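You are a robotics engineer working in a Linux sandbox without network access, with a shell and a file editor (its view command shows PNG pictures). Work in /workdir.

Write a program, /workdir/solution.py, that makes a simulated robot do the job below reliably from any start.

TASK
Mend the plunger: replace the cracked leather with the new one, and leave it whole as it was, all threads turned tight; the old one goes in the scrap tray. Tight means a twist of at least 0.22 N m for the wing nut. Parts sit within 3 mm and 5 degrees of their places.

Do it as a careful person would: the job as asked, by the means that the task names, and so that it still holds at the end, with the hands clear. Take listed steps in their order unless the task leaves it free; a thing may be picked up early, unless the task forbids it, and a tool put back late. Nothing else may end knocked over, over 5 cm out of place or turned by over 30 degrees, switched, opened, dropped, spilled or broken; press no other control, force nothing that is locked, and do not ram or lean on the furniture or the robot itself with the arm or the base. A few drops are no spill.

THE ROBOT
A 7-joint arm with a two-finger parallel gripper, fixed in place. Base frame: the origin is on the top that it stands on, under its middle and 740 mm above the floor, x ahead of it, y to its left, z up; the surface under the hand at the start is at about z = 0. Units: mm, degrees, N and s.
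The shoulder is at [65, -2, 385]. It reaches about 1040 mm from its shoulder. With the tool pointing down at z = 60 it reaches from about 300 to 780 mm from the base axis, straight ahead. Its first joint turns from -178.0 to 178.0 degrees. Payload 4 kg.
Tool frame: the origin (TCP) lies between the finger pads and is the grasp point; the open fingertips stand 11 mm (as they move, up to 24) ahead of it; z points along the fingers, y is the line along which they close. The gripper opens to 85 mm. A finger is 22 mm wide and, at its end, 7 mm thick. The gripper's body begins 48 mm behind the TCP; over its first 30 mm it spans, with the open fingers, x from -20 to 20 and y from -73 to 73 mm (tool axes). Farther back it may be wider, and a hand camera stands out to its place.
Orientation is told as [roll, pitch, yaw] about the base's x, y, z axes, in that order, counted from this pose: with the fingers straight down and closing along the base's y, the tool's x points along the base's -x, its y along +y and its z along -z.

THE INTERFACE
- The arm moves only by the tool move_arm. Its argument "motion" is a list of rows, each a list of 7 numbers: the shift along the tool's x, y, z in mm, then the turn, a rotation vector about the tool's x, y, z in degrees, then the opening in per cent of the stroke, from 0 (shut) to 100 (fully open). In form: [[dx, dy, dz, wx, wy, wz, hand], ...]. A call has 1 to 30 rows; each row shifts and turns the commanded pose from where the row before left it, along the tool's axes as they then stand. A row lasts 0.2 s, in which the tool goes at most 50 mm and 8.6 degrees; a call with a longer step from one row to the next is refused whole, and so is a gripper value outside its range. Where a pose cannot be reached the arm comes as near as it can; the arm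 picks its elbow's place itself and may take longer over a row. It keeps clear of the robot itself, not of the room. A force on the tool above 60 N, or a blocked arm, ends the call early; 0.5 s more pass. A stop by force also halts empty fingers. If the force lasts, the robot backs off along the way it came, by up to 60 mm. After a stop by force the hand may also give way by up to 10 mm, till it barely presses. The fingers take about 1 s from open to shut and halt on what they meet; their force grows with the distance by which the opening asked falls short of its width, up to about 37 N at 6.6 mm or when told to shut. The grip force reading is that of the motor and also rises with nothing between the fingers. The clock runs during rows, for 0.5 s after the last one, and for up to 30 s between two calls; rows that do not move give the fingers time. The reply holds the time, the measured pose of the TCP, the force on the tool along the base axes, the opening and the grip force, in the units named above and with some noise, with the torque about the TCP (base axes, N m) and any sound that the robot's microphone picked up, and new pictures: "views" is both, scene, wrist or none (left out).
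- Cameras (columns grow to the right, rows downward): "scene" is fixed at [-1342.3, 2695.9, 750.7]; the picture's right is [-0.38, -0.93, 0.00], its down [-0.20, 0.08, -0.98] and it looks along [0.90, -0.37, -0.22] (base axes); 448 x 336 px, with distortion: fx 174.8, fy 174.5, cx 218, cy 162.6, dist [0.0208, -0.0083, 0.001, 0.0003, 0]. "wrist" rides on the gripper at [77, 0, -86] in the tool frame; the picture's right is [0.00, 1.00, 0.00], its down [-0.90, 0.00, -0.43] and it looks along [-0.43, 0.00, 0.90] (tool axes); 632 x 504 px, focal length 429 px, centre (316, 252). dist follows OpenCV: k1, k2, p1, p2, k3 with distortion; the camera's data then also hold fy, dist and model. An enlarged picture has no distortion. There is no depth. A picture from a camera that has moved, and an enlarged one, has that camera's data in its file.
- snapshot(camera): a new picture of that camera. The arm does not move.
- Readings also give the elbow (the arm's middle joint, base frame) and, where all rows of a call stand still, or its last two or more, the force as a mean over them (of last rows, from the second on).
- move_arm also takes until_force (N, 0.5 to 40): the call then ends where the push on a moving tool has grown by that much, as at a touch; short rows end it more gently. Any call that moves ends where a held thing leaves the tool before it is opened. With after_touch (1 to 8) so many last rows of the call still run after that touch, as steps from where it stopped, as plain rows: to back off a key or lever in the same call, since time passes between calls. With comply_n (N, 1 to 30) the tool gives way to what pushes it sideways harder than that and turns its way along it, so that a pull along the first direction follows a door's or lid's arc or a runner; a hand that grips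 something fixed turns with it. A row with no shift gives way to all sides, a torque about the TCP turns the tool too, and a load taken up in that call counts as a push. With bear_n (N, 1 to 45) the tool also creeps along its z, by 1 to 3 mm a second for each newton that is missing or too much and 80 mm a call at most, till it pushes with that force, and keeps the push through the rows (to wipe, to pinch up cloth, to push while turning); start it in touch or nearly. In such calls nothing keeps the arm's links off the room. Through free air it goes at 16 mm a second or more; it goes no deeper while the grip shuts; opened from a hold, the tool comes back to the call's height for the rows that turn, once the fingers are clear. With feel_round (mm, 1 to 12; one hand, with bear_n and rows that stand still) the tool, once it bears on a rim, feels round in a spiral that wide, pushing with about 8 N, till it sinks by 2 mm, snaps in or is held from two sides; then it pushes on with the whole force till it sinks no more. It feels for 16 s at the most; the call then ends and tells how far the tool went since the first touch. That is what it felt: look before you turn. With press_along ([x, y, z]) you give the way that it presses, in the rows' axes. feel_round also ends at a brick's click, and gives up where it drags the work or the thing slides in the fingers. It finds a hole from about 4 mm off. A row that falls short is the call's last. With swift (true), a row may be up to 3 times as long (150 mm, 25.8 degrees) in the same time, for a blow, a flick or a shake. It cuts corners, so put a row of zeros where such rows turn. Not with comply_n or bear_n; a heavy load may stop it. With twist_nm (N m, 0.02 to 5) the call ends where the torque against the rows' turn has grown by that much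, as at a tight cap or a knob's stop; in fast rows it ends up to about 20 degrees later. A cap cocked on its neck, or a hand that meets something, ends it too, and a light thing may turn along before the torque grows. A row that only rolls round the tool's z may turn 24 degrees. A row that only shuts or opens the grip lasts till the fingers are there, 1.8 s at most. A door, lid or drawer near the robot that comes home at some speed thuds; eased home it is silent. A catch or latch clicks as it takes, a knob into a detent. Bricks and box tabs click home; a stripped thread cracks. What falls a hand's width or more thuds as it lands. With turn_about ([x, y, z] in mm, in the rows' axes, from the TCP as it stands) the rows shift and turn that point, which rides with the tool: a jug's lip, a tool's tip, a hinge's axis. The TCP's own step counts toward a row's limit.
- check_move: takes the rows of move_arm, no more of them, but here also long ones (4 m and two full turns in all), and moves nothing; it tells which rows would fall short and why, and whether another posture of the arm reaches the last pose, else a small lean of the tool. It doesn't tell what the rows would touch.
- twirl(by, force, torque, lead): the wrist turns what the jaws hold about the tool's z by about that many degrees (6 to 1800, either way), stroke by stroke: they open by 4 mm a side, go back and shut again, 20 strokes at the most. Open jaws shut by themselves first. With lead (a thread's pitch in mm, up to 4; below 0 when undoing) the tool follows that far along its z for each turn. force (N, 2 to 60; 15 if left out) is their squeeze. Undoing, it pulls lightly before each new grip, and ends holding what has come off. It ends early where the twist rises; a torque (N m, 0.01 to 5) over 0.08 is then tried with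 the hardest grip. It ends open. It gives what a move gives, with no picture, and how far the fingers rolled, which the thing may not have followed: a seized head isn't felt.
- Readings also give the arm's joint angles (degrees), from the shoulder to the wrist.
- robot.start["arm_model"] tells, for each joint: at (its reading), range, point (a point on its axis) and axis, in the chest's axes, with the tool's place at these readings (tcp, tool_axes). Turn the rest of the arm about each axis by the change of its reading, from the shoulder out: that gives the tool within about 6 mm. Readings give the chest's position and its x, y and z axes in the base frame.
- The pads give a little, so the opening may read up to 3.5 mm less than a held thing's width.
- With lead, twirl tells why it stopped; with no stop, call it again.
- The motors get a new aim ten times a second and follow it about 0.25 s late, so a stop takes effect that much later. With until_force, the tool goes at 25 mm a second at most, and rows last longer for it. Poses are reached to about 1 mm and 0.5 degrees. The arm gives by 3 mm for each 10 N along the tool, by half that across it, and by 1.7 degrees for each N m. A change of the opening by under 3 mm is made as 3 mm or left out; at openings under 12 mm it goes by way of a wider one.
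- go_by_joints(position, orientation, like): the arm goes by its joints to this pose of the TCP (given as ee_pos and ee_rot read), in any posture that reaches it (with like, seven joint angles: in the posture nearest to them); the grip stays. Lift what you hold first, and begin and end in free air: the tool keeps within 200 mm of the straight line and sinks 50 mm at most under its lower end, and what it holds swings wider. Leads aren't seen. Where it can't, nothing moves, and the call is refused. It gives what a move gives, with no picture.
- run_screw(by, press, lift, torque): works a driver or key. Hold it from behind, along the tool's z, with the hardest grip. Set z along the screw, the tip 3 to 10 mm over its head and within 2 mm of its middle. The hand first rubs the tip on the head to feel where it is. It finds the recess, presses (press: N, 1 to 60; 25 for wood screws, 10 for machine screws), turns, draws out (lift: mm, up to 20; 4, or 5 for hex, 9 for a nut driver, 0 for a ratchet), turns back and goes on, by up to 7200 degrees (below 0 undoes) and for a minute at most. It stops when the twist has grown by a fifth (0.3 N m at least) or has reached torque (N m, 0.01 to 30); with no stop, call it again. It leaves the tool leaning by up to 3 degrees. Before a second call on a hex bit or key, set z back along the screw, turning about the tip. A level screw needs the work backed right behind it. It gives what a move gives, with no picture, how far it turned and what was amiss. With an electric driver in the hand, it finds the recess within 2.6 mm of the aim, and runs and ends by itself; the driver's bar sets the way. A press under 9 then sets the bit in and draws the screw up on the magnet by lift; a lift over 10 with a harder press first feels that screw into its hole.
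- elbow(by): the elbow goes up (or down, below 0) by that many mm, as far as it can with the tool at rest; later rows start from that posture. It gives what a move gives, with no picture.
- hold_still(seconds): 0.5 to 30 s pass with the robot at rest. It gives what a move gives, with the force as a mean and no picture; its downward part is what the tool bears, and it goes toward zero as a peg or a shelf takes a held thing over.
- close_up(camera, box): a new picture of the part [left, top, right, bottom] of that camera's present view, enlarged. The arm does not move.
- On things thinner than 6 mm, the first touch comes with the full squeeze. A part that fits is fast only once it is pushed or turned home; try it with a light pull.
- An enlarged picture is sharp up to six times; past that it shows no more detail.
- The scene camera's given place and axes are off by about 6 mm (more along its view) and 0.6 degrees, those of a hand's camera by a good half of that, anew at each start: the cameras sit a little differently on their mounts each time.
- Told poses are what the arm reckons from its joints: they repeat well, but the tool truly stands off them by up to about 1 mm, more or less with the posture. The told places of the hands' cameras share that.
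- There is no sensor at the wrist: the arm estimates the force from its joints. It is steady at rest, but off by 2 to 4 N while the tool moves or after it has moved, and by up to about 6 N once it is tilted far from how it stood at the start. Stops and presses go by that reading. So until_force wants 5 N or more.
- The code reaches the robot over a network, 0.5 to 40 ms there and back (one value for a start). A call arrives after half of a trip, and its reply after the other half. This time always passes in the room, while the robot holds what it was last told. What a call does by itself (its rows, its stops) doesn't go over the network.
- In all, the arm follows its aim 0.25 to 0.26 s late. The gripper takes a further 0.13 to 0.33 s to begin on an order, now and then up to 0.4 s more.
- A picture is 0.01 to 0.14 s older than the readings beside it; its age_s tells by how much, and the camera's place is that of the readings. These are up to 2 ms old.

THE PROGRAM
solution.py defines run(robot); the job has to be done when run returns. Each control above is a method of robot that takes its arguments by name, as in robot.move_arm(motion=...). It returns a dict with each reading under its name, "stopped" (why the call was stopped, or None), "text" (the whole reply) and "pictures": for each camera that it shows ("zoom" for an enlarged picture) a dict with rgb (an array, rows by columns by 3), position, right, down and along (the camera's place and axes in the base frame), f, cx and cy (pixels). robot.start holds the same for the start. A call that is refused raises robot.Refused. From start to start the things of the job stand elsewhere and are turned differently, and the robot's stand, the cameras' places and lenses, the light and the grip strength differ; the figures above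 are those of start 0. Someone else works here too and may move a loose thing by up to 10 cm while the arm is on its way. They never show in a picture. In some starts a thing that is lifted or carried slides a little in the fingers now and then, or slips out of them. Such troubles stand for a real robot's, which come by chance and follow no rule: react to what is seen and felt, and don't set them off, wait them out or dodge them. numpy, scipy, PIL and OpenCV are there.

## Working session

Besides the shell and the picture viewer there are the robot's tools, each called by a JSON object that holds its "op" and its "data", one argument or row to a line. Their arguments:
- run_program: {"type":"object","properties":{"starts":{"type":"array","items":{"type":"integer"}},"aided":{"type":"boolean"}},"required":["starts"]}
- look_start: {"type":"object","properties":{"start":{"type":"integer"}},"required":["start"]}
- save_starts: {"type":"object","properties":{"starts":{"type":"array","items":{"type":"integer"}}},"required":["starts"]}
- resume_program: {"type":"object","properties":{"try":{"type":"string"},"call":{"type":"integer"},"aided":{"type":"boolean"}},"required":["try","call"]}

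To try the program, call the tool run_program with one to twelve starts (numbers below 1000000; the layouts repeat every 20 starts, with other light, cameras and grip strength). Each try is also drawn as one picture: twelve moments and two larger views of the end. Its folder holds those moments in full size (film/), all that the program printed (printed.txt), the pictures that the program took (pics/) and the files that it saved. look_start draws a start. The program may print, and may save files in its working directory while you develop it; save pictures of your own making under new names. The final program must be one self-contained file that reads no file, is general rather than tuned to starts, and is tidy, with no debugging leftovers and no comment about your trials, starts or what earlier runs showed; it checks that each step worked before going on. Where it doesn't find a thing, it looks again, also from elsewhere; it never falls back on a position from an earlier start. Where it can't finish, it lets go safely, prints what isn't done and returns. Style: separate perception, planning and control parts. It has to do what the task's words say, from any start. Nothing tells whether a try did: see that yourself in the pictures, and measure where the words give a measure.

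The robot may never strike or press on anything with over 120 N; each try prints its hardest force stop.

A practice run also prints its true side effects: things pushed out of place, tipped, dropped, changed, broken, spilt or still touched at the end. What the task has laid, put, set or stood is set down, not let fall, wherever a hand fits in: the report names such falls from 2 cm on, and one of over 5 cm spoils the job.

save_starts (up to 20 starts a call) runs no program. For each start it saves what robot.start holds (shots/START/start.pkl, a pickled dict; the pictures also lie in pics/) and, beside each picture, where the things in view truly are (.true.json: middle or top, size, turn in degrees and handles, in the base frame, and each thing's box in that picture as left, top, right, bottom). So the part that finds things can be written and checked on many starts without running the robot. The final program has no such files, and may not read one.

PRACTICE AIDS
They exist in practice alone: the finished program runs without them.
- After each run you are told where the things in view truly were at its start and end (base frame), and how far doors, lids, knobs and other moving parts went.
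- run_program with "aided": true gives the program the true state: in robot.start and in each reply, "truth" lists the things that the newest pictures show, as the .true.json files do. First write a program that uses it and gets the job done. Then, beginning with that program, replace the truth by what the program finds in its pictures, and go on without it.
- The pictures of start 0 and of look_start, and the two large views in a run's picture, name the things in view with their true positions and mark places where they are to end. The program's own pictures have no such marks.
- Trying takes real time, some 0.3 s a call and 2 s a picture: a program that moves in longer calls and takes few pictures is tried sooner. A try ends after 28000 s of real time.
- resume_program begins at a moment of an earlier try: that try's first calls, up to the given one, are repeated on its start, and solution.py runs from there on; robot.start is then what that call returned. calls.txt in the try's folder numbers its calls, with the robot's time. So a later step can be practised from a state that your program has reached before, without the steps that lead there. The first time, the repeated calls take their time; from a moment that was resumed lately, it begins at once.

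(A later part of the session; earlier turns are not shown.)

```bash
cd /workdir; cat dev/p5_job.py
```

```text
# ========================================================================= the job

OLD_STACK = (OLD_LEATHER, RING, CAGE, NUT)
NEW_STACK = (NEW_LEATHER, RING, CAGE, NUT)
PITCH = 1.5
NUT_LOOSE = 152.        # the height of the nut's underside where its thread begins
TIGHT = .9              # well over the twist asked for, as the reading can be 0.35 off
SEATED = 2.2            # how far over its seat a part may be measured
GOOD_FIT, FAIR_FIT = .45, .33   # shares of a part's edges that are met in the picture
HIGH = 470.             # the hand clears everything on the bench at this height


class Job:
    """Looks at how things stand, does the next thing that is needed, and checks it."""

    def __init__(self, robot):
        self.arm = Arm(robot)
        self.kinematics = Kinematics(robot.start)
        self.planner = Planner(self.kinematics)
        self.bench = self.mount = self.plunger = self.tray = None
        self.poses = {}                 # where each part was last known to be
        self.unsure = set()             # parts that have to be looked for
        self.dropped = set()            # parts that fell and have not been taken up since
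        self.part = self.hold = None    # the part being dealt with, and its pose in the hand
        self.goal = self.hover = None   # where the hand is bound, and where it came down from
        self.swing = 0.                 # the middle of the wrist's stroke over the stud
        self.jammed = self.tight = False

    # ------------------------------------------------------------ what is known

    @property
    def axis(self):
        return self.plunger[:3, 3]

    @property
    def load(self):
        return None if self.hold is None else placed(self.hold, self.part.body)

    def off_axis(self, pose):
        return np.hypot(*(pose[:2, 3] - self.axis[:2]))

    def on_stud(self, pose):
        return self.off_axis(pose) < 14 and NEW_LEATHER.seat - 8 < pose[2, 3] < STUD_TIP + 5

    def is_down(self, part):
        """Whether the part sits square on the stud, at least as low as it will slide."""
        pose = self.poses[part]
        limit = NUT_LOOSE + 3 if part is NUT else part.seat + SEATED
        return self.on_stud(pose) and tilt_of(pose) < 5 and pose[2, 3] < limit

    def stack(self):
        """The parts on the stud, from the bottom up."""
        return sorted((part for part, pose in self.poses.items() if self.on_stud(pose)),
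                      key=lambda part: self.poses[part][2, 3])

    def floor_at(self, point):
        for pose, half, z in ((self.tray, TRAY_HALF, TRAY_FLOOR),
                              (self.plunger, PLATE_HALF, PLATE_TOP)):
            if np.all(abs(placed(inverse(pose), point[None])[0, :2]) < half):
                return z
        return 0.

    def in_place(self, part):
        if part is OLD_LEATHER:
            points = abs(placed(inverse(self.tray) @ self.poses[part], part.body))
            return np.all(points[:, :2] < np.add(TRAY_HALF, 3)) and points[:, 2].min() < 10
        return self.is_down(part) and not (part is NUT and self.jammed)

    def settled(self, part, pose):
        """A loose part's pose, put right where it is nearly upright or nearly on the floor."""
        if part is RING and tilt_of(pose) > 90:
            pose = overturned(part, pose)
        if tilt_of(pose) < 7:
            pose = pose_of(part.centre(pose) - part.middle, (0, 0, bearing(pose[:3, 0])))
        height = part.lowest(pose) - self.floor_at(part.centre(pose))
        return raised(pose, -height) if abs(height) < 5 else pose

    def remember(self, part, pose):
        self.unsure.discard(part)
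        self.planner.forget(part.name)
        if not self.on_stud(pose):
            pose = self.settled(part, pose)
            self.planner.note(part.name, placed(pose, part.body), placed(pose, 1.1 * part.body))
        self.poses[part] = pose

    # ------------------------------------------------------------ getting about

    def travel(self, poses):
        """Go to the first of the poses if the way there, and on through the rest, is open."""
        for route in self.planner.routes(self.arm.pose, poses[0], self.arm.gap, self.load)[:3]:
            if self.arm.can_follow(route + poses[1:]):
                self.hover = None
                self.arm.follow(route)
                self.arm.raise_elbow()
                self.arm.settle(poses[0], within=1.5)
                return max(self.arm.off(poses[0])) < 3
        return False

    def reach(self, options, what, gap=None, ignore=()):
        """Go to the first pose of the best option that works; returns that option's poses."""
        self.arm.raise_elbow()
        for _ in range(2):
            for poses in self.planner.ranked(options, gap or self.arm.gap, self.load, ignore)[:8]:
                self.goal = poses[-1]
                if self.travel(poses):
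                    self.hover = poses[0]
                    return poses
                self.planner.shunned.append(self.goal)
            self.unflip()
        raise NoWay(f'there is no clear way to {what}')

    def back_off(self):
        """Return the way the hand came down, without turning."""
        shift = 30 * UP if self.hover is None else (self.hover - self.arm.pose)[:3, 3]
        if np.hypot(*shift[:2]) < 10:
            shift = max(shift[2], 0) * UP
        self.arm.follow([shifted(self.arm.pose, shift)], step=10)

    def unflip(self):
        """Bring a flipped shoulder or wrist back to the plain posture, high over the bench."""
        _, _, shoulder, _, roll, pitch, _ = self.arm.joints
        if abs(shoulder) < 110 and abs(roll) < 130 and pitch > 0:
            return
        around, self.hover = bearing(self.arm.pose[:3, 3]), None
        self.arm.rise(HIGH)
        upright = tool_pose((0, 0, 0), around + 180 + swing_of(self.arm.pose))
        for outward in (35, 50):
            pose = shifted(twist_pose(np.r_[0, 0, 0, outward * heading(around - 90)]) @ upright,
                           600 * heading(around) + HIGH * UP)
            self.arm.go_toward(pose)
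            if self.arm.jump(pose, self.kinematics.posture(pose[None])[0][0]):
                return

    def look(self, without=()):
        """A view from where the hand is, with the things named left out of it."""
        view = View(self.arm.picture(), self.arm.pose, self.arm.gap, self.bench, self.mount)
        for name in self.planner.hulls.keys() & set(without):
            view.leave_out(self.planner.hulls[name])
        return view

    def look_at(self, target, distance, leans=(-10, 5, 22, 38, 55), earlier=(), without=()):
        dip = 25 if self.hold is None else 9
        self.reach(self.planner.viewpoints(self.arm.pose, target, distance, dip, leans, earlier),
                   'a viewpoint')
        return self.look(without)

    def views_round(self, spot, distance, without):
        """Views of the spot, and then of the bench farther and farther round it."""
        spot = spot * (1, 1, 0)
        targets = [(spot, distance), (spot, 520)]
        targets += [(spot + away * heading(angle), 520)
                    for away, step in ((220, 60), (480, 40)) for angle in range(0, 360, step)]
        for target, distance in targets:
            if self.planner.on_bench(target):
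                with contextlib.suppress(NoWay):
                    yield self.look_at(target, distance, without=without)

    # ------------------------------------------------------------ finding things

    def sweep(self, arounds, lean):
        """Pictures from high up, along an arc round the robot."""
        shots = []
        for around in arounds:
            goal = viewing_pose(590 * heading(around) + 640 * UP, 0, around + 180, lean, 0)
            if shots or not self.arm.jump(goal, self.kinematics.posture(goal[None])[0][0]):
                self.arm.go_toward(goal)
            shots.append((self.arm.picture(), self.arm.pose, self.arm.gap))
        return shots

    def survey(self):
        """Find the plunger, the tray, the new leather and what is in the way."""
        self.arm.opening = STROKE
        self.arm.rise(HIGH)
        shots = []
        for arounds, lean in (((45, 70, 20, -5, -30), 26), ((-30, 0, 30, 60, 90), 45),
                              ((120, 95, 60, 30, 0, -30, -60, -90), 12)):
            shots += self.sweep(arounds, lean)
            self.bench = bench_colour([picture for picture, _, _ in shots])
            views = [View(*shot, self.bench) for shot in shots]
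            found = [best_of(search([view], shape) for view in views)
                     for shape in (PLUNGER, TRAY, LEATHER_ON_BENCH)]
            if all(score > .75 for _, score in found):
                break
        else:
            raise Trouble('the plunger, the tray or the new leather is not to be seen')
        self.plunger, self.tray, leather = (pose for pose, _ in found)
        leaflet = find_leaflet(views)
        if leaflet is not None:
            self.planner.note_leaflet(leaflet)
        self.planner.note_plunger(self.plunger)
        self.planner.note_tray(self.tray)
        self.remember(NEW_LEATHER, leather)
        self.planner.map_bench(views)

    def measure_plunger(self):
        """Look at the plunger from all round, to fix its axis and the camera's mount."""
        def over(z, swing, lean=0):
            return tool_pose(self.axis + z * UP, yaw_at(self.axis, swing), lean)

        options = [([over(300, swing, 20)] + [over(170, swing + s) for s in range(-110, 111, 55)],
                    abs(swing) / 3) for swing in range(-30, 31, 10)]
        self.swing = swing_of(self.reach(options, 'the plunger', ignore=('stack',))[0])
        views = [self.look()]
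        for stations in (((215, 100), (250, 0), (215, -100), (205, 0)), ((240, 50), (240, -50))):
            for z, swing in stations:
                self.arm.follow(glide(self.arm.pose, over(z, self.swing + swing)))
                self.arm.wait()
                views.append(self.look())
            result = calibrate(views, self.plunger)
            if result is not None:
                self.mount, self.plunger = result
                self.planner.note_plunger(self.plunger)
                for part in OLD_STACK:
                    self.remember(part, raised(self.plunger, part.seat))
                return
        raise Trouble('the plunger cannot be measured')

    def find_tray(self):
        for view in self.views_round(self.tray[:3, 3], 340, self.planner.hulls):
            if self.hold is not None:
                view.leave_out(placed(self.arm.pose, self.load))
            pose, score = search([view], TRAY)
            if score > .88:
                self.tray = pose
                return self.planner.note_tray(pose)
        raise Trouble('the scrap tray is not to be found')

    def find_on_stud(self, part):
        """Look for the part on the stud, square or cocked; returns whether it is there."""
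        views = []
        for _ in range(2):
            views.append(self.look_at(self.axis + 130 * UP, 220, (-15, -5, 10), views))
            heights = np.arange(part.seat, STUD_TIP + 1, 3)
            pose, fit = part_on_stud(views[-1], part, self.plunger, heights)
            if fit > GOOD_FIT:
                self.remember(part, pose)
                return True
        pose, fit = fallen_part(views, part, self.axis + np.arange(135, 170, 11)[:, None] * UP)
        if fit > GOOD_FIT:
            self.remember(part, self.settled(part, pose))
            return True
        return False

    def find(self, part):
        """Look for a part that may have fallen or been moved, round where it last was."""
        last, tried = self.poses[part], [self.axis + 1000 * UP]
        self.planner.forget(part.name)
        self.arm.grip(STROKE)
        if self.off_axis(last) < 50 and last[2, 3] > 60 and self.find_on_stud(part):
            return
        beside = self.planner.hulls.keys() - {'leaflet'}
        for view in self.views_round(last[:3, 3], 380, self.planner.hulls):
            spots = filter(self.planner.on_bench, spots_of(view, part))
            for spot in sorted(spots, key=lambda spot: np.linalg.norm(spot - last[:3, 3]))[:4]:
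                if np.linalg.norm(tried - spot, axis=1).min() < 25:
                    continue
                tried.append(spot)
                views = []
                with contextlib.suppress(NoWay):
                    for _ in range(3):
                        views.append(self.look_at(spot, 230, earlier=views, without=beside))
                views += [view] * (len(views) < 2)
                pose, fit = fallen_part(views, part, likely_centres(views, part, spot))
                if fit > GOOD_FIT:
                    self.planner.clear_round(part.centre(pose), part.span, views + [view])
                    return self.remember(part, pose)
        raise Trouble('it is not to be found')

    # ------------------------------------------------------------ holding parts

    def lower_empty(self, grasp):
        for _ in range(3):
            if not self.arm.approach(grasp):
                return self.arm.settle(grasp, within=.6)
            if self.arm.off(grasp)[0] < 3:
                return
        raise Trouble('the open fingers met something on the way down')

    def close_on(self, pose):
        """Grip the part, which is at this pose between the open fingers."""
        self.arm.grip(self.part.squeeze)
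        hold = inverse(self.arm.pose) @ pose
        if self.arm.empty or not -9 < self.arm.gap - self.part.width(hold) < 3:
            raise Trouble('the fingers did not close on it')
        sides = placed(hold, self.part.body)[:, 1]
        self.hold = shifted(hold, (0, -(sides.min() + sides.max()) / 2, 0))
        self.planner.forget(self.part.name)
        self.dropped.discard(self.part)

    def check_hold(self):
        """See whether the part has slid in the fingers; returns its pose."""
        if self.arm.empty:
            raise Trouble('it is no longer in the fingers')
        hold, fit = part_in_hand(self.look(), self.part, self.hold, self.arm.gap)
        slide = twist_of(inverse(self.hold) @ hold)
        if fit > GOOD_FIT and (np.linalg.norm(slide[:3]) > 2 or np.linalg.norm(slide[3:]) > 3.5):
            self.hold = hold
        return self.arm.pose @ self.hold

    def open_hand(self):
        if self.hold is not None:
            self.poses[self.part], self.hold = self.arm.pose @ self.hold, None
        self.arm.grip(self.part.opening)

    def let_go(self):
        """Release the part, draw back and see whether it has stayed as it was put."""
        self.open_hand()
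        self.back_off()
        part, pose = self.part, self.poses[self.part]
        if self.on_stud(pose):
            pose, fit = part_on_stud(self.look(), part, self.plunger, pose[2, 3] + np.r_[-3, 0])
            if fit > GOOD_FIT and (part is NUT or pose[2, 3] < part.seat + SEATED):
                self.remember(part, pose)
        elif tilt_of(self.settled(part, pose)) < 1:
            pose, fit = settle_part(self.look(), part, self.settled(part, pose), 6)
            if fit > GOOD_FIT:
                self.remember(part, pose)

    def free_hand(self):
        """After a mishap: set down what is still in the fingers, and draw the hand back."""
        self.arm.wait(6)
        if self.hold is not None and self.arm.empty and self.part is not NUT:
            self.dropped.add(self.part)
        if self.hold is None or self.arm.empty or (
                self.part is NUT and self.on_stud(self.arm.pose @ self.hold)):
            self.open_hand()
            self.back_off()
        else:
            self.back_off()
            self.park()

    # ------------------------------------------------------------ on the bench

    def pick_up(self):
        """Take the part from the bench, looking again on the way down.

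        Returns false if it turns out to lie otherwise, so that the plan is stale."""
        part, pose = self.part, self.poses[self.part]
        floor = min(part.lowest(pose), self.floor_at(part.centre(pose)))
        options = [(poses, cost + 90) for poses, cost in rescue_grasps(part, pose, floor)]
        if tilt_of(pose) < 1 and part is not OLD_LEATHER:
            options += working_grasps(part, pose, 65)
        self.arm.grip(part.opening)
        _, halfway, grasp = self.reach(options, 'it', ignore=(part.name,))
        seen, fit = settle_part(self.look(), part, pose, 14)
        if fit < FAIR_FIT:
            raise Trouble('it is not where it was')
        move = seen @ inverse(pose)
        if np.linalg.norm(part.centre(seen) - part.centre(pose)) < 6 and tilt_of(move) < 5:
            self.arm.follow([move @ halfway], step=15)
            self.lower_empty(move @ grasp)
            last, fit = settle_part(self.look(), part, seen, 4)
            if fit < GOOD_FIT or np.linalg.norm(part.centre(last) - part.centre(seen)) < 2.5:
                self.close_on(last if fit > GOOD_FIT else seen)
                self.back_off()
                self.check_hold()
                return True
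            self.back_off()
            seen = last
        self.remember(part, seen)
        return False

    def set_down(self, spots, what):
        """Lower the held part onto the best of the spots till it touches, and let go."""
        part = self.part
        for _ in range(3):
            hold = self.hold
            hover, _ = self.reach(rests(part, hold, spots), what, part.opening)
            self.check_hold()
            if self.hold is hold:
                break
        spot, (_, lean, yaw) = part.centre(hover @ hold) * (1, 1, 0), tool_angles(hover)
        down = resting_pose(part, self.hold, spot + self.floor_at(spot) * UP, yaw, lean)
        self.arm.follow([raised(down, 22)], step=15)
        for _ in range(3):
            self.arm.approach(raised(down, -4))
            if self.arm.pose[2, 3] < down[2, 3] + 2.5:
                break
        if self.arm.pose[2, 3] > down[2, 3] + 9:
            self.planner.note(f'something at {spot}', circle(part.span, 10, centre=spot))
            raise Trouble(f'something is in the way at {what}')
        self.let_go()

    def park(self):
        self.set_down(self.planner.parking_spots(self.arm.pose[:3, 3]), 'a free spot')

    def scrap(self):
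        self.find_tray()
        self.set_down([(self.tray[:3, 3] + TRAY_FLOOR * UP, 0)], 'the tray')
        self.find_tray()

    # ------------------------------------------------------------ on the stud

    def take_off_stud(self):
        pose = self.poses[self.part]
        self.arm.grip(self.part.opening)
        options = working_grasps(self.part, pose, STUD_TIP + 22 - pose[2, 3])
        *_, grasp = self.reach(options, 'the stud', ignore=('stack',))
        self.lower_empty(grasp)
        self.close_on(pose)
        self.back_off()
        self.check_hold()

    def slide_on(self):
        """Slide the held part down the stud, turned as it was before if that is easy."""
        part, self.jammed = self.part, False
        rest = NUT_LOOSE if part is NUT else part.seat
        as_before = bearing(self.plunger[:3, 0]) - bearing(
            (upright_pose(self.hold, self.axis, 0) @ self.hold)[:3, 0])
        options = []
        for yaw in [yaw_at(self.axis, swing) for swing in SWINGS] + [as_before] * (part is CAGE):
            down = upright_pose(self.hold, self.axis + rest * UP, yaw)
            options.append(([raised(down, STUD_TIP + 22 - rest), down],
                            abs(swing_of(down)) / 8 - 10 * (yaw == as_before)))
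        hover, _ = self.reach(options, 'the stud', part.opening, ignore=('stack', 'stand'))
        for _ in range(4):
            self.check_hold()
            if not suits_stud(part, self.hold, self.arm.gap):
                raise Trouble('it has slid too far in the fingers')
            above = self.axis + (STUD_TIP + 5) * UP
            self.arm.settle(upright_pose(self.hold, above, tool_angles(hover)[2]), within=.3)
            if self.work_down(rest):
                return self.let_go()
            self.back_off()
        raise Trouble('it does not go onto the stud')

    def work_down(self, rest):
        """Lower the part, feeling round where it catches; returns whether it got home."""
        pose = self.arm.pose @ self.hold
        for _ in range(5):
            self.arm.approach(raised(self.arm.pose, rest - 3 - (self.arm.pose @ self.hold)[2, 3]))
            pose = self.check_hold()
            if pose[2, 3] < rest + 1.7 or tilt_of(pose) > 8 or self.off_axis(pose) > 4.5:
                break
            self.arm.feel_round(4 if pose[2, 3] > STUD_TIP - 6 else 2)
        return pose[2, 3] < rest + (1.7 if self.part is NUT else 4.5)

    # ------------------------------------------------------------ the wing nut

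    def see_nut(self, height):
        for attempt in range(3):
            heights = height + np.arange(-2, 2.1, 2) * (1 + attempt)
            pose, fit = part_on_stud(self.look(), NUT, self.plunger, heights)
            if fit > .4:
                self.poses[NUT] = pose
                return pose
            self.arm.roll(-20 * np.sign(swing_of(self.arm.pose)))
        raise Trouble('it is not to be seen on the stud')

    def come_to_nut(self):
        self.arm.grip(NUT.opening)
        hover = tool_pose(self.axis + (STUD_TIP + 48) * UP, yaw_at(self.axis, self.swing))
        self.reach([([hover, raised(hover, -35)], 0)], 'the stud', ignore=('stack',))
        return self.see_nut(self.poses[NUT][2, 3])

    def grip_nut(self, nut, way):
        """Take the nut across its hub, as far back as the wrist's stroke allows.

        way is 1 to undo and -1 to screw down. Returns how far the wrist can then turn."""
        end = yaw_at(self.axis, self.swing + 90 * way)
        stroke = (way * (end - bearing(nut[:3, 0])) - 30) % 180 + 30
        grasp = tool_pose(self.axis + (nut[2, 3] + NUT.grip[1]) * UP, end - way * stroke)
        turn = swing_of(grasp) - swing_of(self.arm.pose)
        if abs(turn) > 8:
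            self.arm.roll(turn)
        if self.arm.pose[2, 3] > grasp[2, 3] + 6:
            self.arm.settle(raised(grasp, self.arm.pose[2, 3] - grasp[2, 3]), within=1)
            self.lower_empty(grasp)
        self.arm.settle(grasp, within=.6)
        self.close_on(nut)
        return stroke

    def swing_back(self, way):
        self.open_hand()
        self.arm.roll(self.swing - 90 * way - swing_of(self.arm.pose), rate=23)

    def unscrew(self):
        """Undo the nut in half turns till a light pull lifts it."""
        nut, self.tight = self.come_to_nut(), False
        for _ in range(24):
            stroke = self.grip_nut(nut, 1)
            rise = PITCH * stroke / 360
            self.arm.roll(stroke, rise, rate=15 if nut[2, 3] < NUT.seat + 1 else 20)
            height = nut[2, 3] + rise
            if height > NUT_LOOSE - PITCH / 2:
                before = self.arm.pose
                held_back = self.arm.approach(raised(before, 5))
                if not held_back and self.check_hold()[2, 3] > height + 3:
                    self.back_off()
                    self.check_hold()
                    return
                self.arm.follow([before])
            self.swing_back(1)
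            nut = self.see_nut(height)
        raise Trouble('it does not come off')

    def screw_down(self):
        """Run the nut down in half turns and tighten it on its seat."""
        nut, stops = self.come_to_nut(), 0
        for _ in range(24):
            stroke = self.grip_nut(nut, -1)
            drop = PITCH * stroke / 360
            seating = nut[2, 3] - drop < NUT.seat + 1.6
            push = 1. * (nut[2, 3] > NUT_LOOSE - 1)
            met = self.arm.roll(-stroke, -drop - push, rate=8 if seating else 18, twist_nm=.45)
            if met and seating and self.tighten():
                self.tight = True
                return self.let_go()
            stops = stops + 1 if met and not seating else 0
            if stops == 3:
                break
            self.swing_back(-1)
            nut = self.see_nut(nut[2, 3] - drop / 2)
        self.jammed = True
        self.unsure.add(CAGE)
        raise Trouble('it does not run down to its seat')

    def tighten(self):
        """Turn on in small steps; returns whether the nut came to hold the full twist."""
        while swing_of(self.arm.pose) > self.swing - 120:
            if self.arm.twist > TIGHT:
                return True
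            self.arm.roll(-5, rate=3)
        return False

    # ------------------------------------------------------------ the order of work

    def remove(self):
        """Take the part off the stud, or from where it fell, and put it away."""
        if not self.on_stud(self.poses[self.part]):
            if not self.pick_up():
                return
        elif self.part is NUT and self.is_down(NUT):
            self.unscrew()
        else:
            self.take_off_stud()
        if self.part is OLD_LEATHER:
            self.scrap()
        else:
            self.park()

    def add(self):
        """Put the part on the stud; if it lies badly for that, set it down better first."""
        if self.pick_up():
            if suits_stud(self.part, self.hold, self.arm.gap):
                self.slide_on()
            else:
                self.park()

    def next_step(self):
        """The part to deal with next and what to do with it; None once the job is done.

        A part that fell into its place is taken up again and set down properly."""
        sound = [part for part in self.poses if self.in_place(part) and part not in self.dropped]
        stack = self.stack()
        if not all(part is wanted and part in sound for part, wanted in zip(stack, NEW_STACK)):
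            return stack[-1], self.remove
        if OLD_LEATHER not in sound:
            return OLD_LEATHER, self.remove
        if len(stack) < len(NEW_STACK):
            return NEW_STACK[len(stack)], self.add
        return None if self.tight else (NUT, self.screw_down)

    def get_bearings(self):
        for _ in range(3):
            try:
                self.unflip()
                self.survey()
                return self.measure_plunger()
            except Trouble as trouble:
                print(f'Trouble finding the work: {trouble}.')
                self.planner = Planner(self.kinematics)
        raise Trouble('the work cannot be made out')

    def take_stock(self):
        """Find the parts whose places are in doubt, and note how high the stack now is."""
        self.planner.note_plunger(self.plunger)
        self.unflip()
        while self.unsure:
            self.part = next(iter(self.unsure))
            self.find(self.part)
        tops = [placed(self.poses[part], part.body)[:, 2].max() for part in self.stack()]
        self.planner.note_plunger(self.plunger, max(tops, default=NEW_LEATHER.seat))

    def work(self):
        self.get_bearings()
        mishap, troubles = False, collections.Counter()
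        for _ in range(50):
            try:
                if mishap:
                    self.free_hand()
                    mishap = False
                self.take_stock()
                step = self.next_step()
                if step is None:
                    return
                self.part, action = step
                self.unsure.add(self.part)
                action()
            except Trouble as trouble:
                print(f'Trouble with the {self.part.name}: {trouble}.')
                self.planner.shunned.append(self.goal)
                mishap = True
                troubles[self.part, str(trouble)] += 1
                if troubles[self.part, str(trouble)] > 2:
                    self.dropped.discard(self.part)
                if max(troubles.values()) > 6:
                    break
        raise Trouble('too much went wrong')

    def withdraw(self):
        """Leave the hand empty and well clear of the work."""
        for _ in range(3):
            with contextlib.suppress(Trouble):
                if self.hold is not None or not self.arm.empty:
                    self.free_hand()
                self.arm.rise(300)
                return

    def left_to_do(self):
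        left = [f'the {part.name} is not in its place' for part in (OLD_LEATHER, *NEW_STACK)
                if self.mount is None or part in self.unsure or not self.in_place(part)]
        return left if self.tight else left + ['the wing nut is not tightened']


def run(robot):
    job = Job(robot)
    try:
        job.work()
    except Trouble as trouble:
        print(f'Giving up: {trouble}.')
    job.withdraw()
    left = job.left_to_do()
    print('Not done: ' + '; '.join(left) + '.' if left else 'The plunger is mended.')
```

```bash
cd /workdir; cat dev/p1_see.py
```

```text
# ====================================================================== perception

# Tests on a pixel's red and blue (log ratios to green) and its log brightness, all three
# counted from the bench's own, which takes out the light and the camera's colour cast.
COLOURS = {
    'bench': lambda r, b, v: (np.hypot(r - .005, b + .015) < .05) & (v > -1),
    'warm': lambda r, b, v: b < .1,
    'cool': lambda r, b, v: b > .1,
    'paper': lambda r, b, v: (np.hypot(r + .04, b - .135) < .04) & (v > -.6),
    'steel': lambda r, b, v: (np.hypot(r + .08, b - .21) < .05) & (v > -.75),
    'bright': lambda r, b, v: (np.hypot(r + .04, b - .17) < .13) & (v > -.6),
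    'green': lambda r, b, v: (r < -.15) & (b < .15) & (v < -.3),
    'red': lambda r, b, v: r > .5,
    'brass': lambda r, b, v: (b < -.18) & (r > .02) & (r < -.5 * b + .02) & (r < .33),
    'tan': lambda r, b, v: (b < -.24) & (r > .2) & (r > -.5 * b + .02),
    'brown': lambda r, b, v: (r > .18) & (r < .4) & (b > -.25) & (b < -.03),
    'black': lambda r, b, v: (np.hypot(r, b - .15) < .15) & (v < -.9),
}


def log_colour(rgb):
    logs = np.log(cv2.GaussianBlur(rgb.astype(np.float32), (0, 0), 1) + 4)
    return np.dstack([logs[..., 0] - logs[..., 1], logs[..., 2] - logs[..., 1], logs.mean(2)])


def bench_colour(pictures):
    """The yellowest of the colours that fill much of the pictures."""
    pixels = np.vstack([log_colour(p['rgb'])[:300:3, ::3].reshape(-1, 3) for p in pictures])
    seeds = pixels[::37]
    share = cKDTree(pixels[:, :2]).query_ball_point(seeds[:, :2], .03, return_length=True)
    common = seeds[share > .3 * share.max()]
    colour = common[np.argmin(common[:, 1])]
    for _ in range(5):
        colour = np.median(pixels[np.linalg.norm(pixels[:, :2] - colour[:2], axis=1) < .04], 0)
    return colour


def finger_reach(gap):
    """How far the fingertips stand ahead of the TCP at this opening."""
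    return np.interp(gap, [0, 21, 45, 58, 85], [24, 23.5, 21.3, 19, 11])


class View:
    """A wrist picture, with the camera's pose and the picture's colour classes."""

    def __init__(self, picture, tool, gap, bench, mount=None):
        self.tool = tool
        self.told = np.eye(4)
        axes = np.array([picture['right'], picture['down'], picture['along']]).T
        self.told[:3, :3] = Rotation.from_matrix(axes).as_matrix()
        self.told[:3, 3] = picture['position']
        self.camera = self.told if mount is None else self.told @ mount
        self.focal = picture['f']
        self.centre = np.array([picture['cx'], picture['cy']]) - .5
        self.image = cv2.GaussianBlur(picture['rgb'].astype(np.float32), (0, 0), .7)
        self.bench = bench
        self.free = np.ones(self.image.shape[:2], bool)
        self._rgb, self._masks = picture['rgb'], {}
        self._leave_out_fingers(gap, slack=4 if mount is None else .5)

    @property
    def eye(self):
        return self.camera[:3, 3]

    def _leave_out_fingers(self, gap, slack):
        inner, tip = gap / 2 - slack, finger_reach(gap) + slack
        pad = lattice((-11 - slack, 11 + slack), (inner, gap / 2 + 8 + slack), (tip, tip - 40))
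        back = lattice((-13, 13), (inner + 3, gap / 2 + 22 + slack), (tip - 24, -50))
        link = lattice((-20, 20), (inner + 8, 95), (tip - 46, -55))
        for side, block in itertools.product((1, -1), (pad, back, link)):
            self.leave_out(placed(self.tool, block * (1, side, 1)))

    def leave_out(self, points):
        """Count the part of the picture that these points span as unseen."""
        corners = self.project(points).clip(-2e4, 2e4).round().astype(np.int32)
        covered = np.zeros(self.free.shape, np.uint8)
        cv2.fillConvexPoly(covered, cv2.convexHull(corners), 1)
        self.free, self._masks = self.free & (covered == 0), {}

    def mask(self, colours):
        """Where the picture has one of these colours (names parted by blanks)."""
        if colours not in self._masks:
            channels = np.moveaxis(log_colour(self._rgb) - self.bench, 2, 0)
            tests = [COLOURS[name](*channels) for name in colours.split()]
            self._masks[colours] = np.any(tests, 0) & self.free
        return self._masks[colours]

    def project(self, points, camera=None):
        camera = self.camera if camera is None else camera
        local = (points - camera[:3, 3]) @ camera[:3, :3]
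        return self.centre + self.focal * local[..., :2] / np.maximum(local[..., 2:], 1)

    def unproject(self, pixels, z):
        """Where the rays through the pixels come down to the height z."""
        rays = np.c_[(pixels - self.centre) / self.focal, np.ones(len(pixels))]
        rays = rays @ self.camera[:3, :3].T
        return self.eye + rays * (z - self.eye[2]) / np.minimum(rays[:, 2:], -.05)

    def lookup(self, mask, points):
        """The mask's value at each point's pixel; false outside the picture."""
        column, row = np.moveaxis(self.project(points).round().astype(int), -1, 0)
        height, width = mask.shape
        inside = (column >= 0) & (column < width) & (row >= 0) & (row < height)
        return inside & mask[row.clip(0, height - 1), column.clip(0, width - 1)]

    def shows_bare(self, points):
        """For each point, whether nothing but bench is seen round it."""
        mask = cv2.erode(self.mask('bench').astype(np.uint8), np.ones((5, 5))) > 0
        return self.lookup(mask, points)


def rim(radius, z, face, side=0, centre=(0, 0), count=None):
    """Edge samples of a circle: point, tangent and the normals of the two faces that meet.

    face is +1 or -1 as the flat face looks up or down, side is 1 on an outer wall."""
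    points = circle(radius, z, count or int(12 + 2 * radius), centre)
    radial = (points - (*centre, z)) / radius
    flat = np.tile(face * UP, (len(points), 1))
    return np.stack([points, np.cross(UP, radial), flat, radial if side else flat], 1)


class Shape:
    """A thing's looks, in its own frame.

    probes: (colours, points) that show these colours; the first probe's first point is
    the anchor from which a search starts. rims: its edges. walls: (radius, bottom, top)
    of round walls, whose outlines are edges too. bends: rims so blunt that they show only
    in outline. period: its turn symmetry, 0 if round. grain: the step of a search."""

    def __init__(self, probes, rims=(), walls=(), bends=(), period=0, grain=6):
        self.probes, self.walls, self.period, self.grain = probes, walls, period, grain
        self.rims = np.concatenate([np.zeros((0, 4, 3)), *rims, *bends])
        self.blunt = np.arange(len(self.rims)) >= sum(map(len, rims))

    def edges(self, pose, eye):
        """Points and tangents of the edges that face the eye, in the thing's frame."""
        eye = placed(inverse(pose), eye[None])[0]
        faces = np.einsum('nkd,nd->nk', self.rims[:, 2:], eye - self.rims[:, 0]) > 0
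        facing = faces.any(1) & ~(self.blunt & faces.all(1))
        points, tangents = [self.rims[facing, 0]], [self.rims[facing, 1]]
        for radius, bottom, top in self.walls:
            if np.hypot(*eye[:2]) > 1.3 * radius:
                spread = np.degrees(np.arccos(radius / np.hypot(*eye[:2])))
                heights = np.arange(bottom + 1.5, top - 1, 2.5)[:, None] * UP
                for side in (1, -1):
                    points.append(radius * heading(bearing(eye) + side * spread) + heights)
                    tangents.append(np.tile(UP, (len(heights), 1)))
        return np.vstack(points), np.vstack(tangents)


def likeness(views, shape, poses):
    """For each pose, how well the probes meet their colours: 0 to 1."""
    score = np.ones(len(poses))
    for colours, points in shape.probes:
        world = placed(poses, points)
        hits = sum(view.lookup(view.mask(colours), world).mean(1) for view in views)
        seen = sum(view.lookup(view.free, world).mean(1) for view in views)
        score *= (hits + .02) / (np.maximum(seen, .7) + .02)
    return score ** (1 / len(shape.probes))


def align(views, shape, pose, reach, turn=0.):
    """The likest pose near this one, shifted along the bench and turned about the vertical."""
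    while True:
        steps = np.linspace(-1, 1, 7)
        trials = lattice(steps * reach, steps * reach, steps * turn if turn else (0,))
        poses = level_poses(trials[:, :2] + pose[:2, 3], trials[:, 2])
        scores = likeness(views, shape, poses @ shifted(pose, -pose[:3, 3] * (1, 1, 0)))
        best = trials[scores > scores.max() - .01].mean(0)
        pose = pose_of((*(best[:2] + pose[:2, 3]), 0), (0, 0, best[2])) @ shifted(
            pose, -pose[:3, 3] * (1, 1, 0))
        if reach < shape.grain / 2:
            return pose, likeness(views, shape, pose[None])[0]
        reach, turn = reach / 2, turn / 2


def search(views, shape, allowed=None):
    """The likest pose of a thing that stands anywhere on the bench, and its score."""
    colours, (anchor, *_) = shape.probes[0]
    spots = np.vstack([view.unproject(np.argwhere(view.mask(colours))[::3, ::-1], anchor[2])
                       for view in views])[:, :2]
    spots = np.unique((spots / shape.grain).round(), axis=0) * shape.grain
    spots = spots[np.hypot(*spots.T) < 1200]
    if allowed is not None and len(spots):
        spots = spots[allowed(spots)]
    if not len(spots):
        return None, 0.
    step = 10 if shape.period else 0
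    yaws = np.arange(0, shape.period, step) if step else (0,)
    trials = [level_poses(spots, yaw) @ pose_of(-anchor * (1, 1, 0)) for yaw in yaws]
    scores = np.concatenate([likeness(views, shape, poses) for poses in trials])
    trials = np.concatenate(trials)[np.argsort(-scores)[:4]]
    return best_of(align(views, shape, pose, shape.grain, step) for pose in trials)


def best_of(findings):
    return max(findings, key=lambda finding: finding[1], default=(None, 0.))


def edge_offsets(view, points, tangents, reach):
    """For each model point: how its pixel moves across the edge as the point moves, how
    many pixels away the picture's edge lies, and how clear that edge is."""
    pixels = view.project(points)
    along = view.project(points + .1 * tangents) - pixels
    normals = along[:, ::-1] * (1, -1) / (np.linalg.norm(along, axis=1)[:, None] + 1e-9)
    slopes = np.stack([((view.project(points + .01 * axis) - pixels) * normals).sum(1) / .01
                       for axis in np.eye(3)], 1)
    span = max(reach * np.median(np.linalg.norm(slopes, axis=1)), 1.5)
    steps = np.arange(-np.ceil(2 * span) - 2, np.ceil(2 * span) + 3) / 2
    grid = (pixels[:, None] + steps[:, None] * normals[:, None]).astype(np.float32)
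    profile = cv2.remap(view.image, grid[..., 0], grid[..., 1], cv2.INTER_CUBIC,
                        borderMode=cv2.BORDER_REPLICATE)
    contrast = np.linalg.norm(profile[:, 2:] - profile[:, :-2], axis=2)
    before, middle, after = contrast[:, :-2], contrast[:, 1:-1], contrast[:, 2:]
    peaks = np.sqrt(middle) * ((middle >= before) & (middle > after))
    peaks = peaks * np.exp(-.5 * (steps[2:-2] / span) ** 2)
    pick = (np.arange(len(points)), peaks.argmax(1))
    bend = np.minimum(before[pick] + after[pick] - 2 * middle[pick], -1e-6)
    offsets = steps[2:-2][pick[1]] + np.clip((before[pick] - after[pick]) / bend / 4, -.25, .25)
    clearness = np.clip((middle[pick] - 2.5) / 6, 0, 1) * (peaks[pick] > 0)
    return slopes, offsets, clearness


def fit_edges(views, shape, pose, play, axes=np.eye(3), reach=2.5):
    """Fit a pose to the pictures' edges. play is the spread allowed for the three shifts
    and three turns along axes. Returns the pose and the share of the edges that were met."""
    start, twist, play = pose, np.zeros(6), np.maximum(play, 1e-3)
    about = np.eye(4)
    about[:3, :3], about[:3, 3] = axes, placed(pose, shape.rims[:, 0]).mean(0)
    for reach in np.geomspace(reach, .5, 5):
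        rows, offsets, clearness = [], [], []
        for view in views:
            points, tangents = shape.edges(pose, view.eye)
            points, tangents = placed(pose, points), tangents @ pose[:3, :3].T
            seen = view.lookup(view.free, points)
            if seen.sum() > 5:
                slopes, away, clear = edge_offsets(view, points[seen], tangents[seen], reach)
                turns = np.radians(np.cross(points[seen] - about[:3, 3], slopes))
                rows.append(np.c_[slopes @ axes, turns @ axes])
                offsets.append(away)
                clearness.append(clear)
        if not rows:
            return start, 0.
        rows, offsets, clearness = np.vstack(rows), np.hstack(offsets), np.hstack(clearness)
        step = np.zeros(6)
        for scale in np.geomspace(max(2 * np.median(abs(offsets)), .5), .5, 6):
            weights = clearness / (1 + ((offsets - rows @ step) / scale) ** 2) ** 2
            step = np.linalg.solve(rows.T * weights @ rows + np.diag(play ** -2.),
                                   rows.T * weights @ offsets - twist / play ** 2)
        twist = twist + step
        pose = about @ twist_pose(twist) @ inverse(about) @ start
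    return pose, np.mean(clearness * (abs(offsets - rows @ step) < .8))
```

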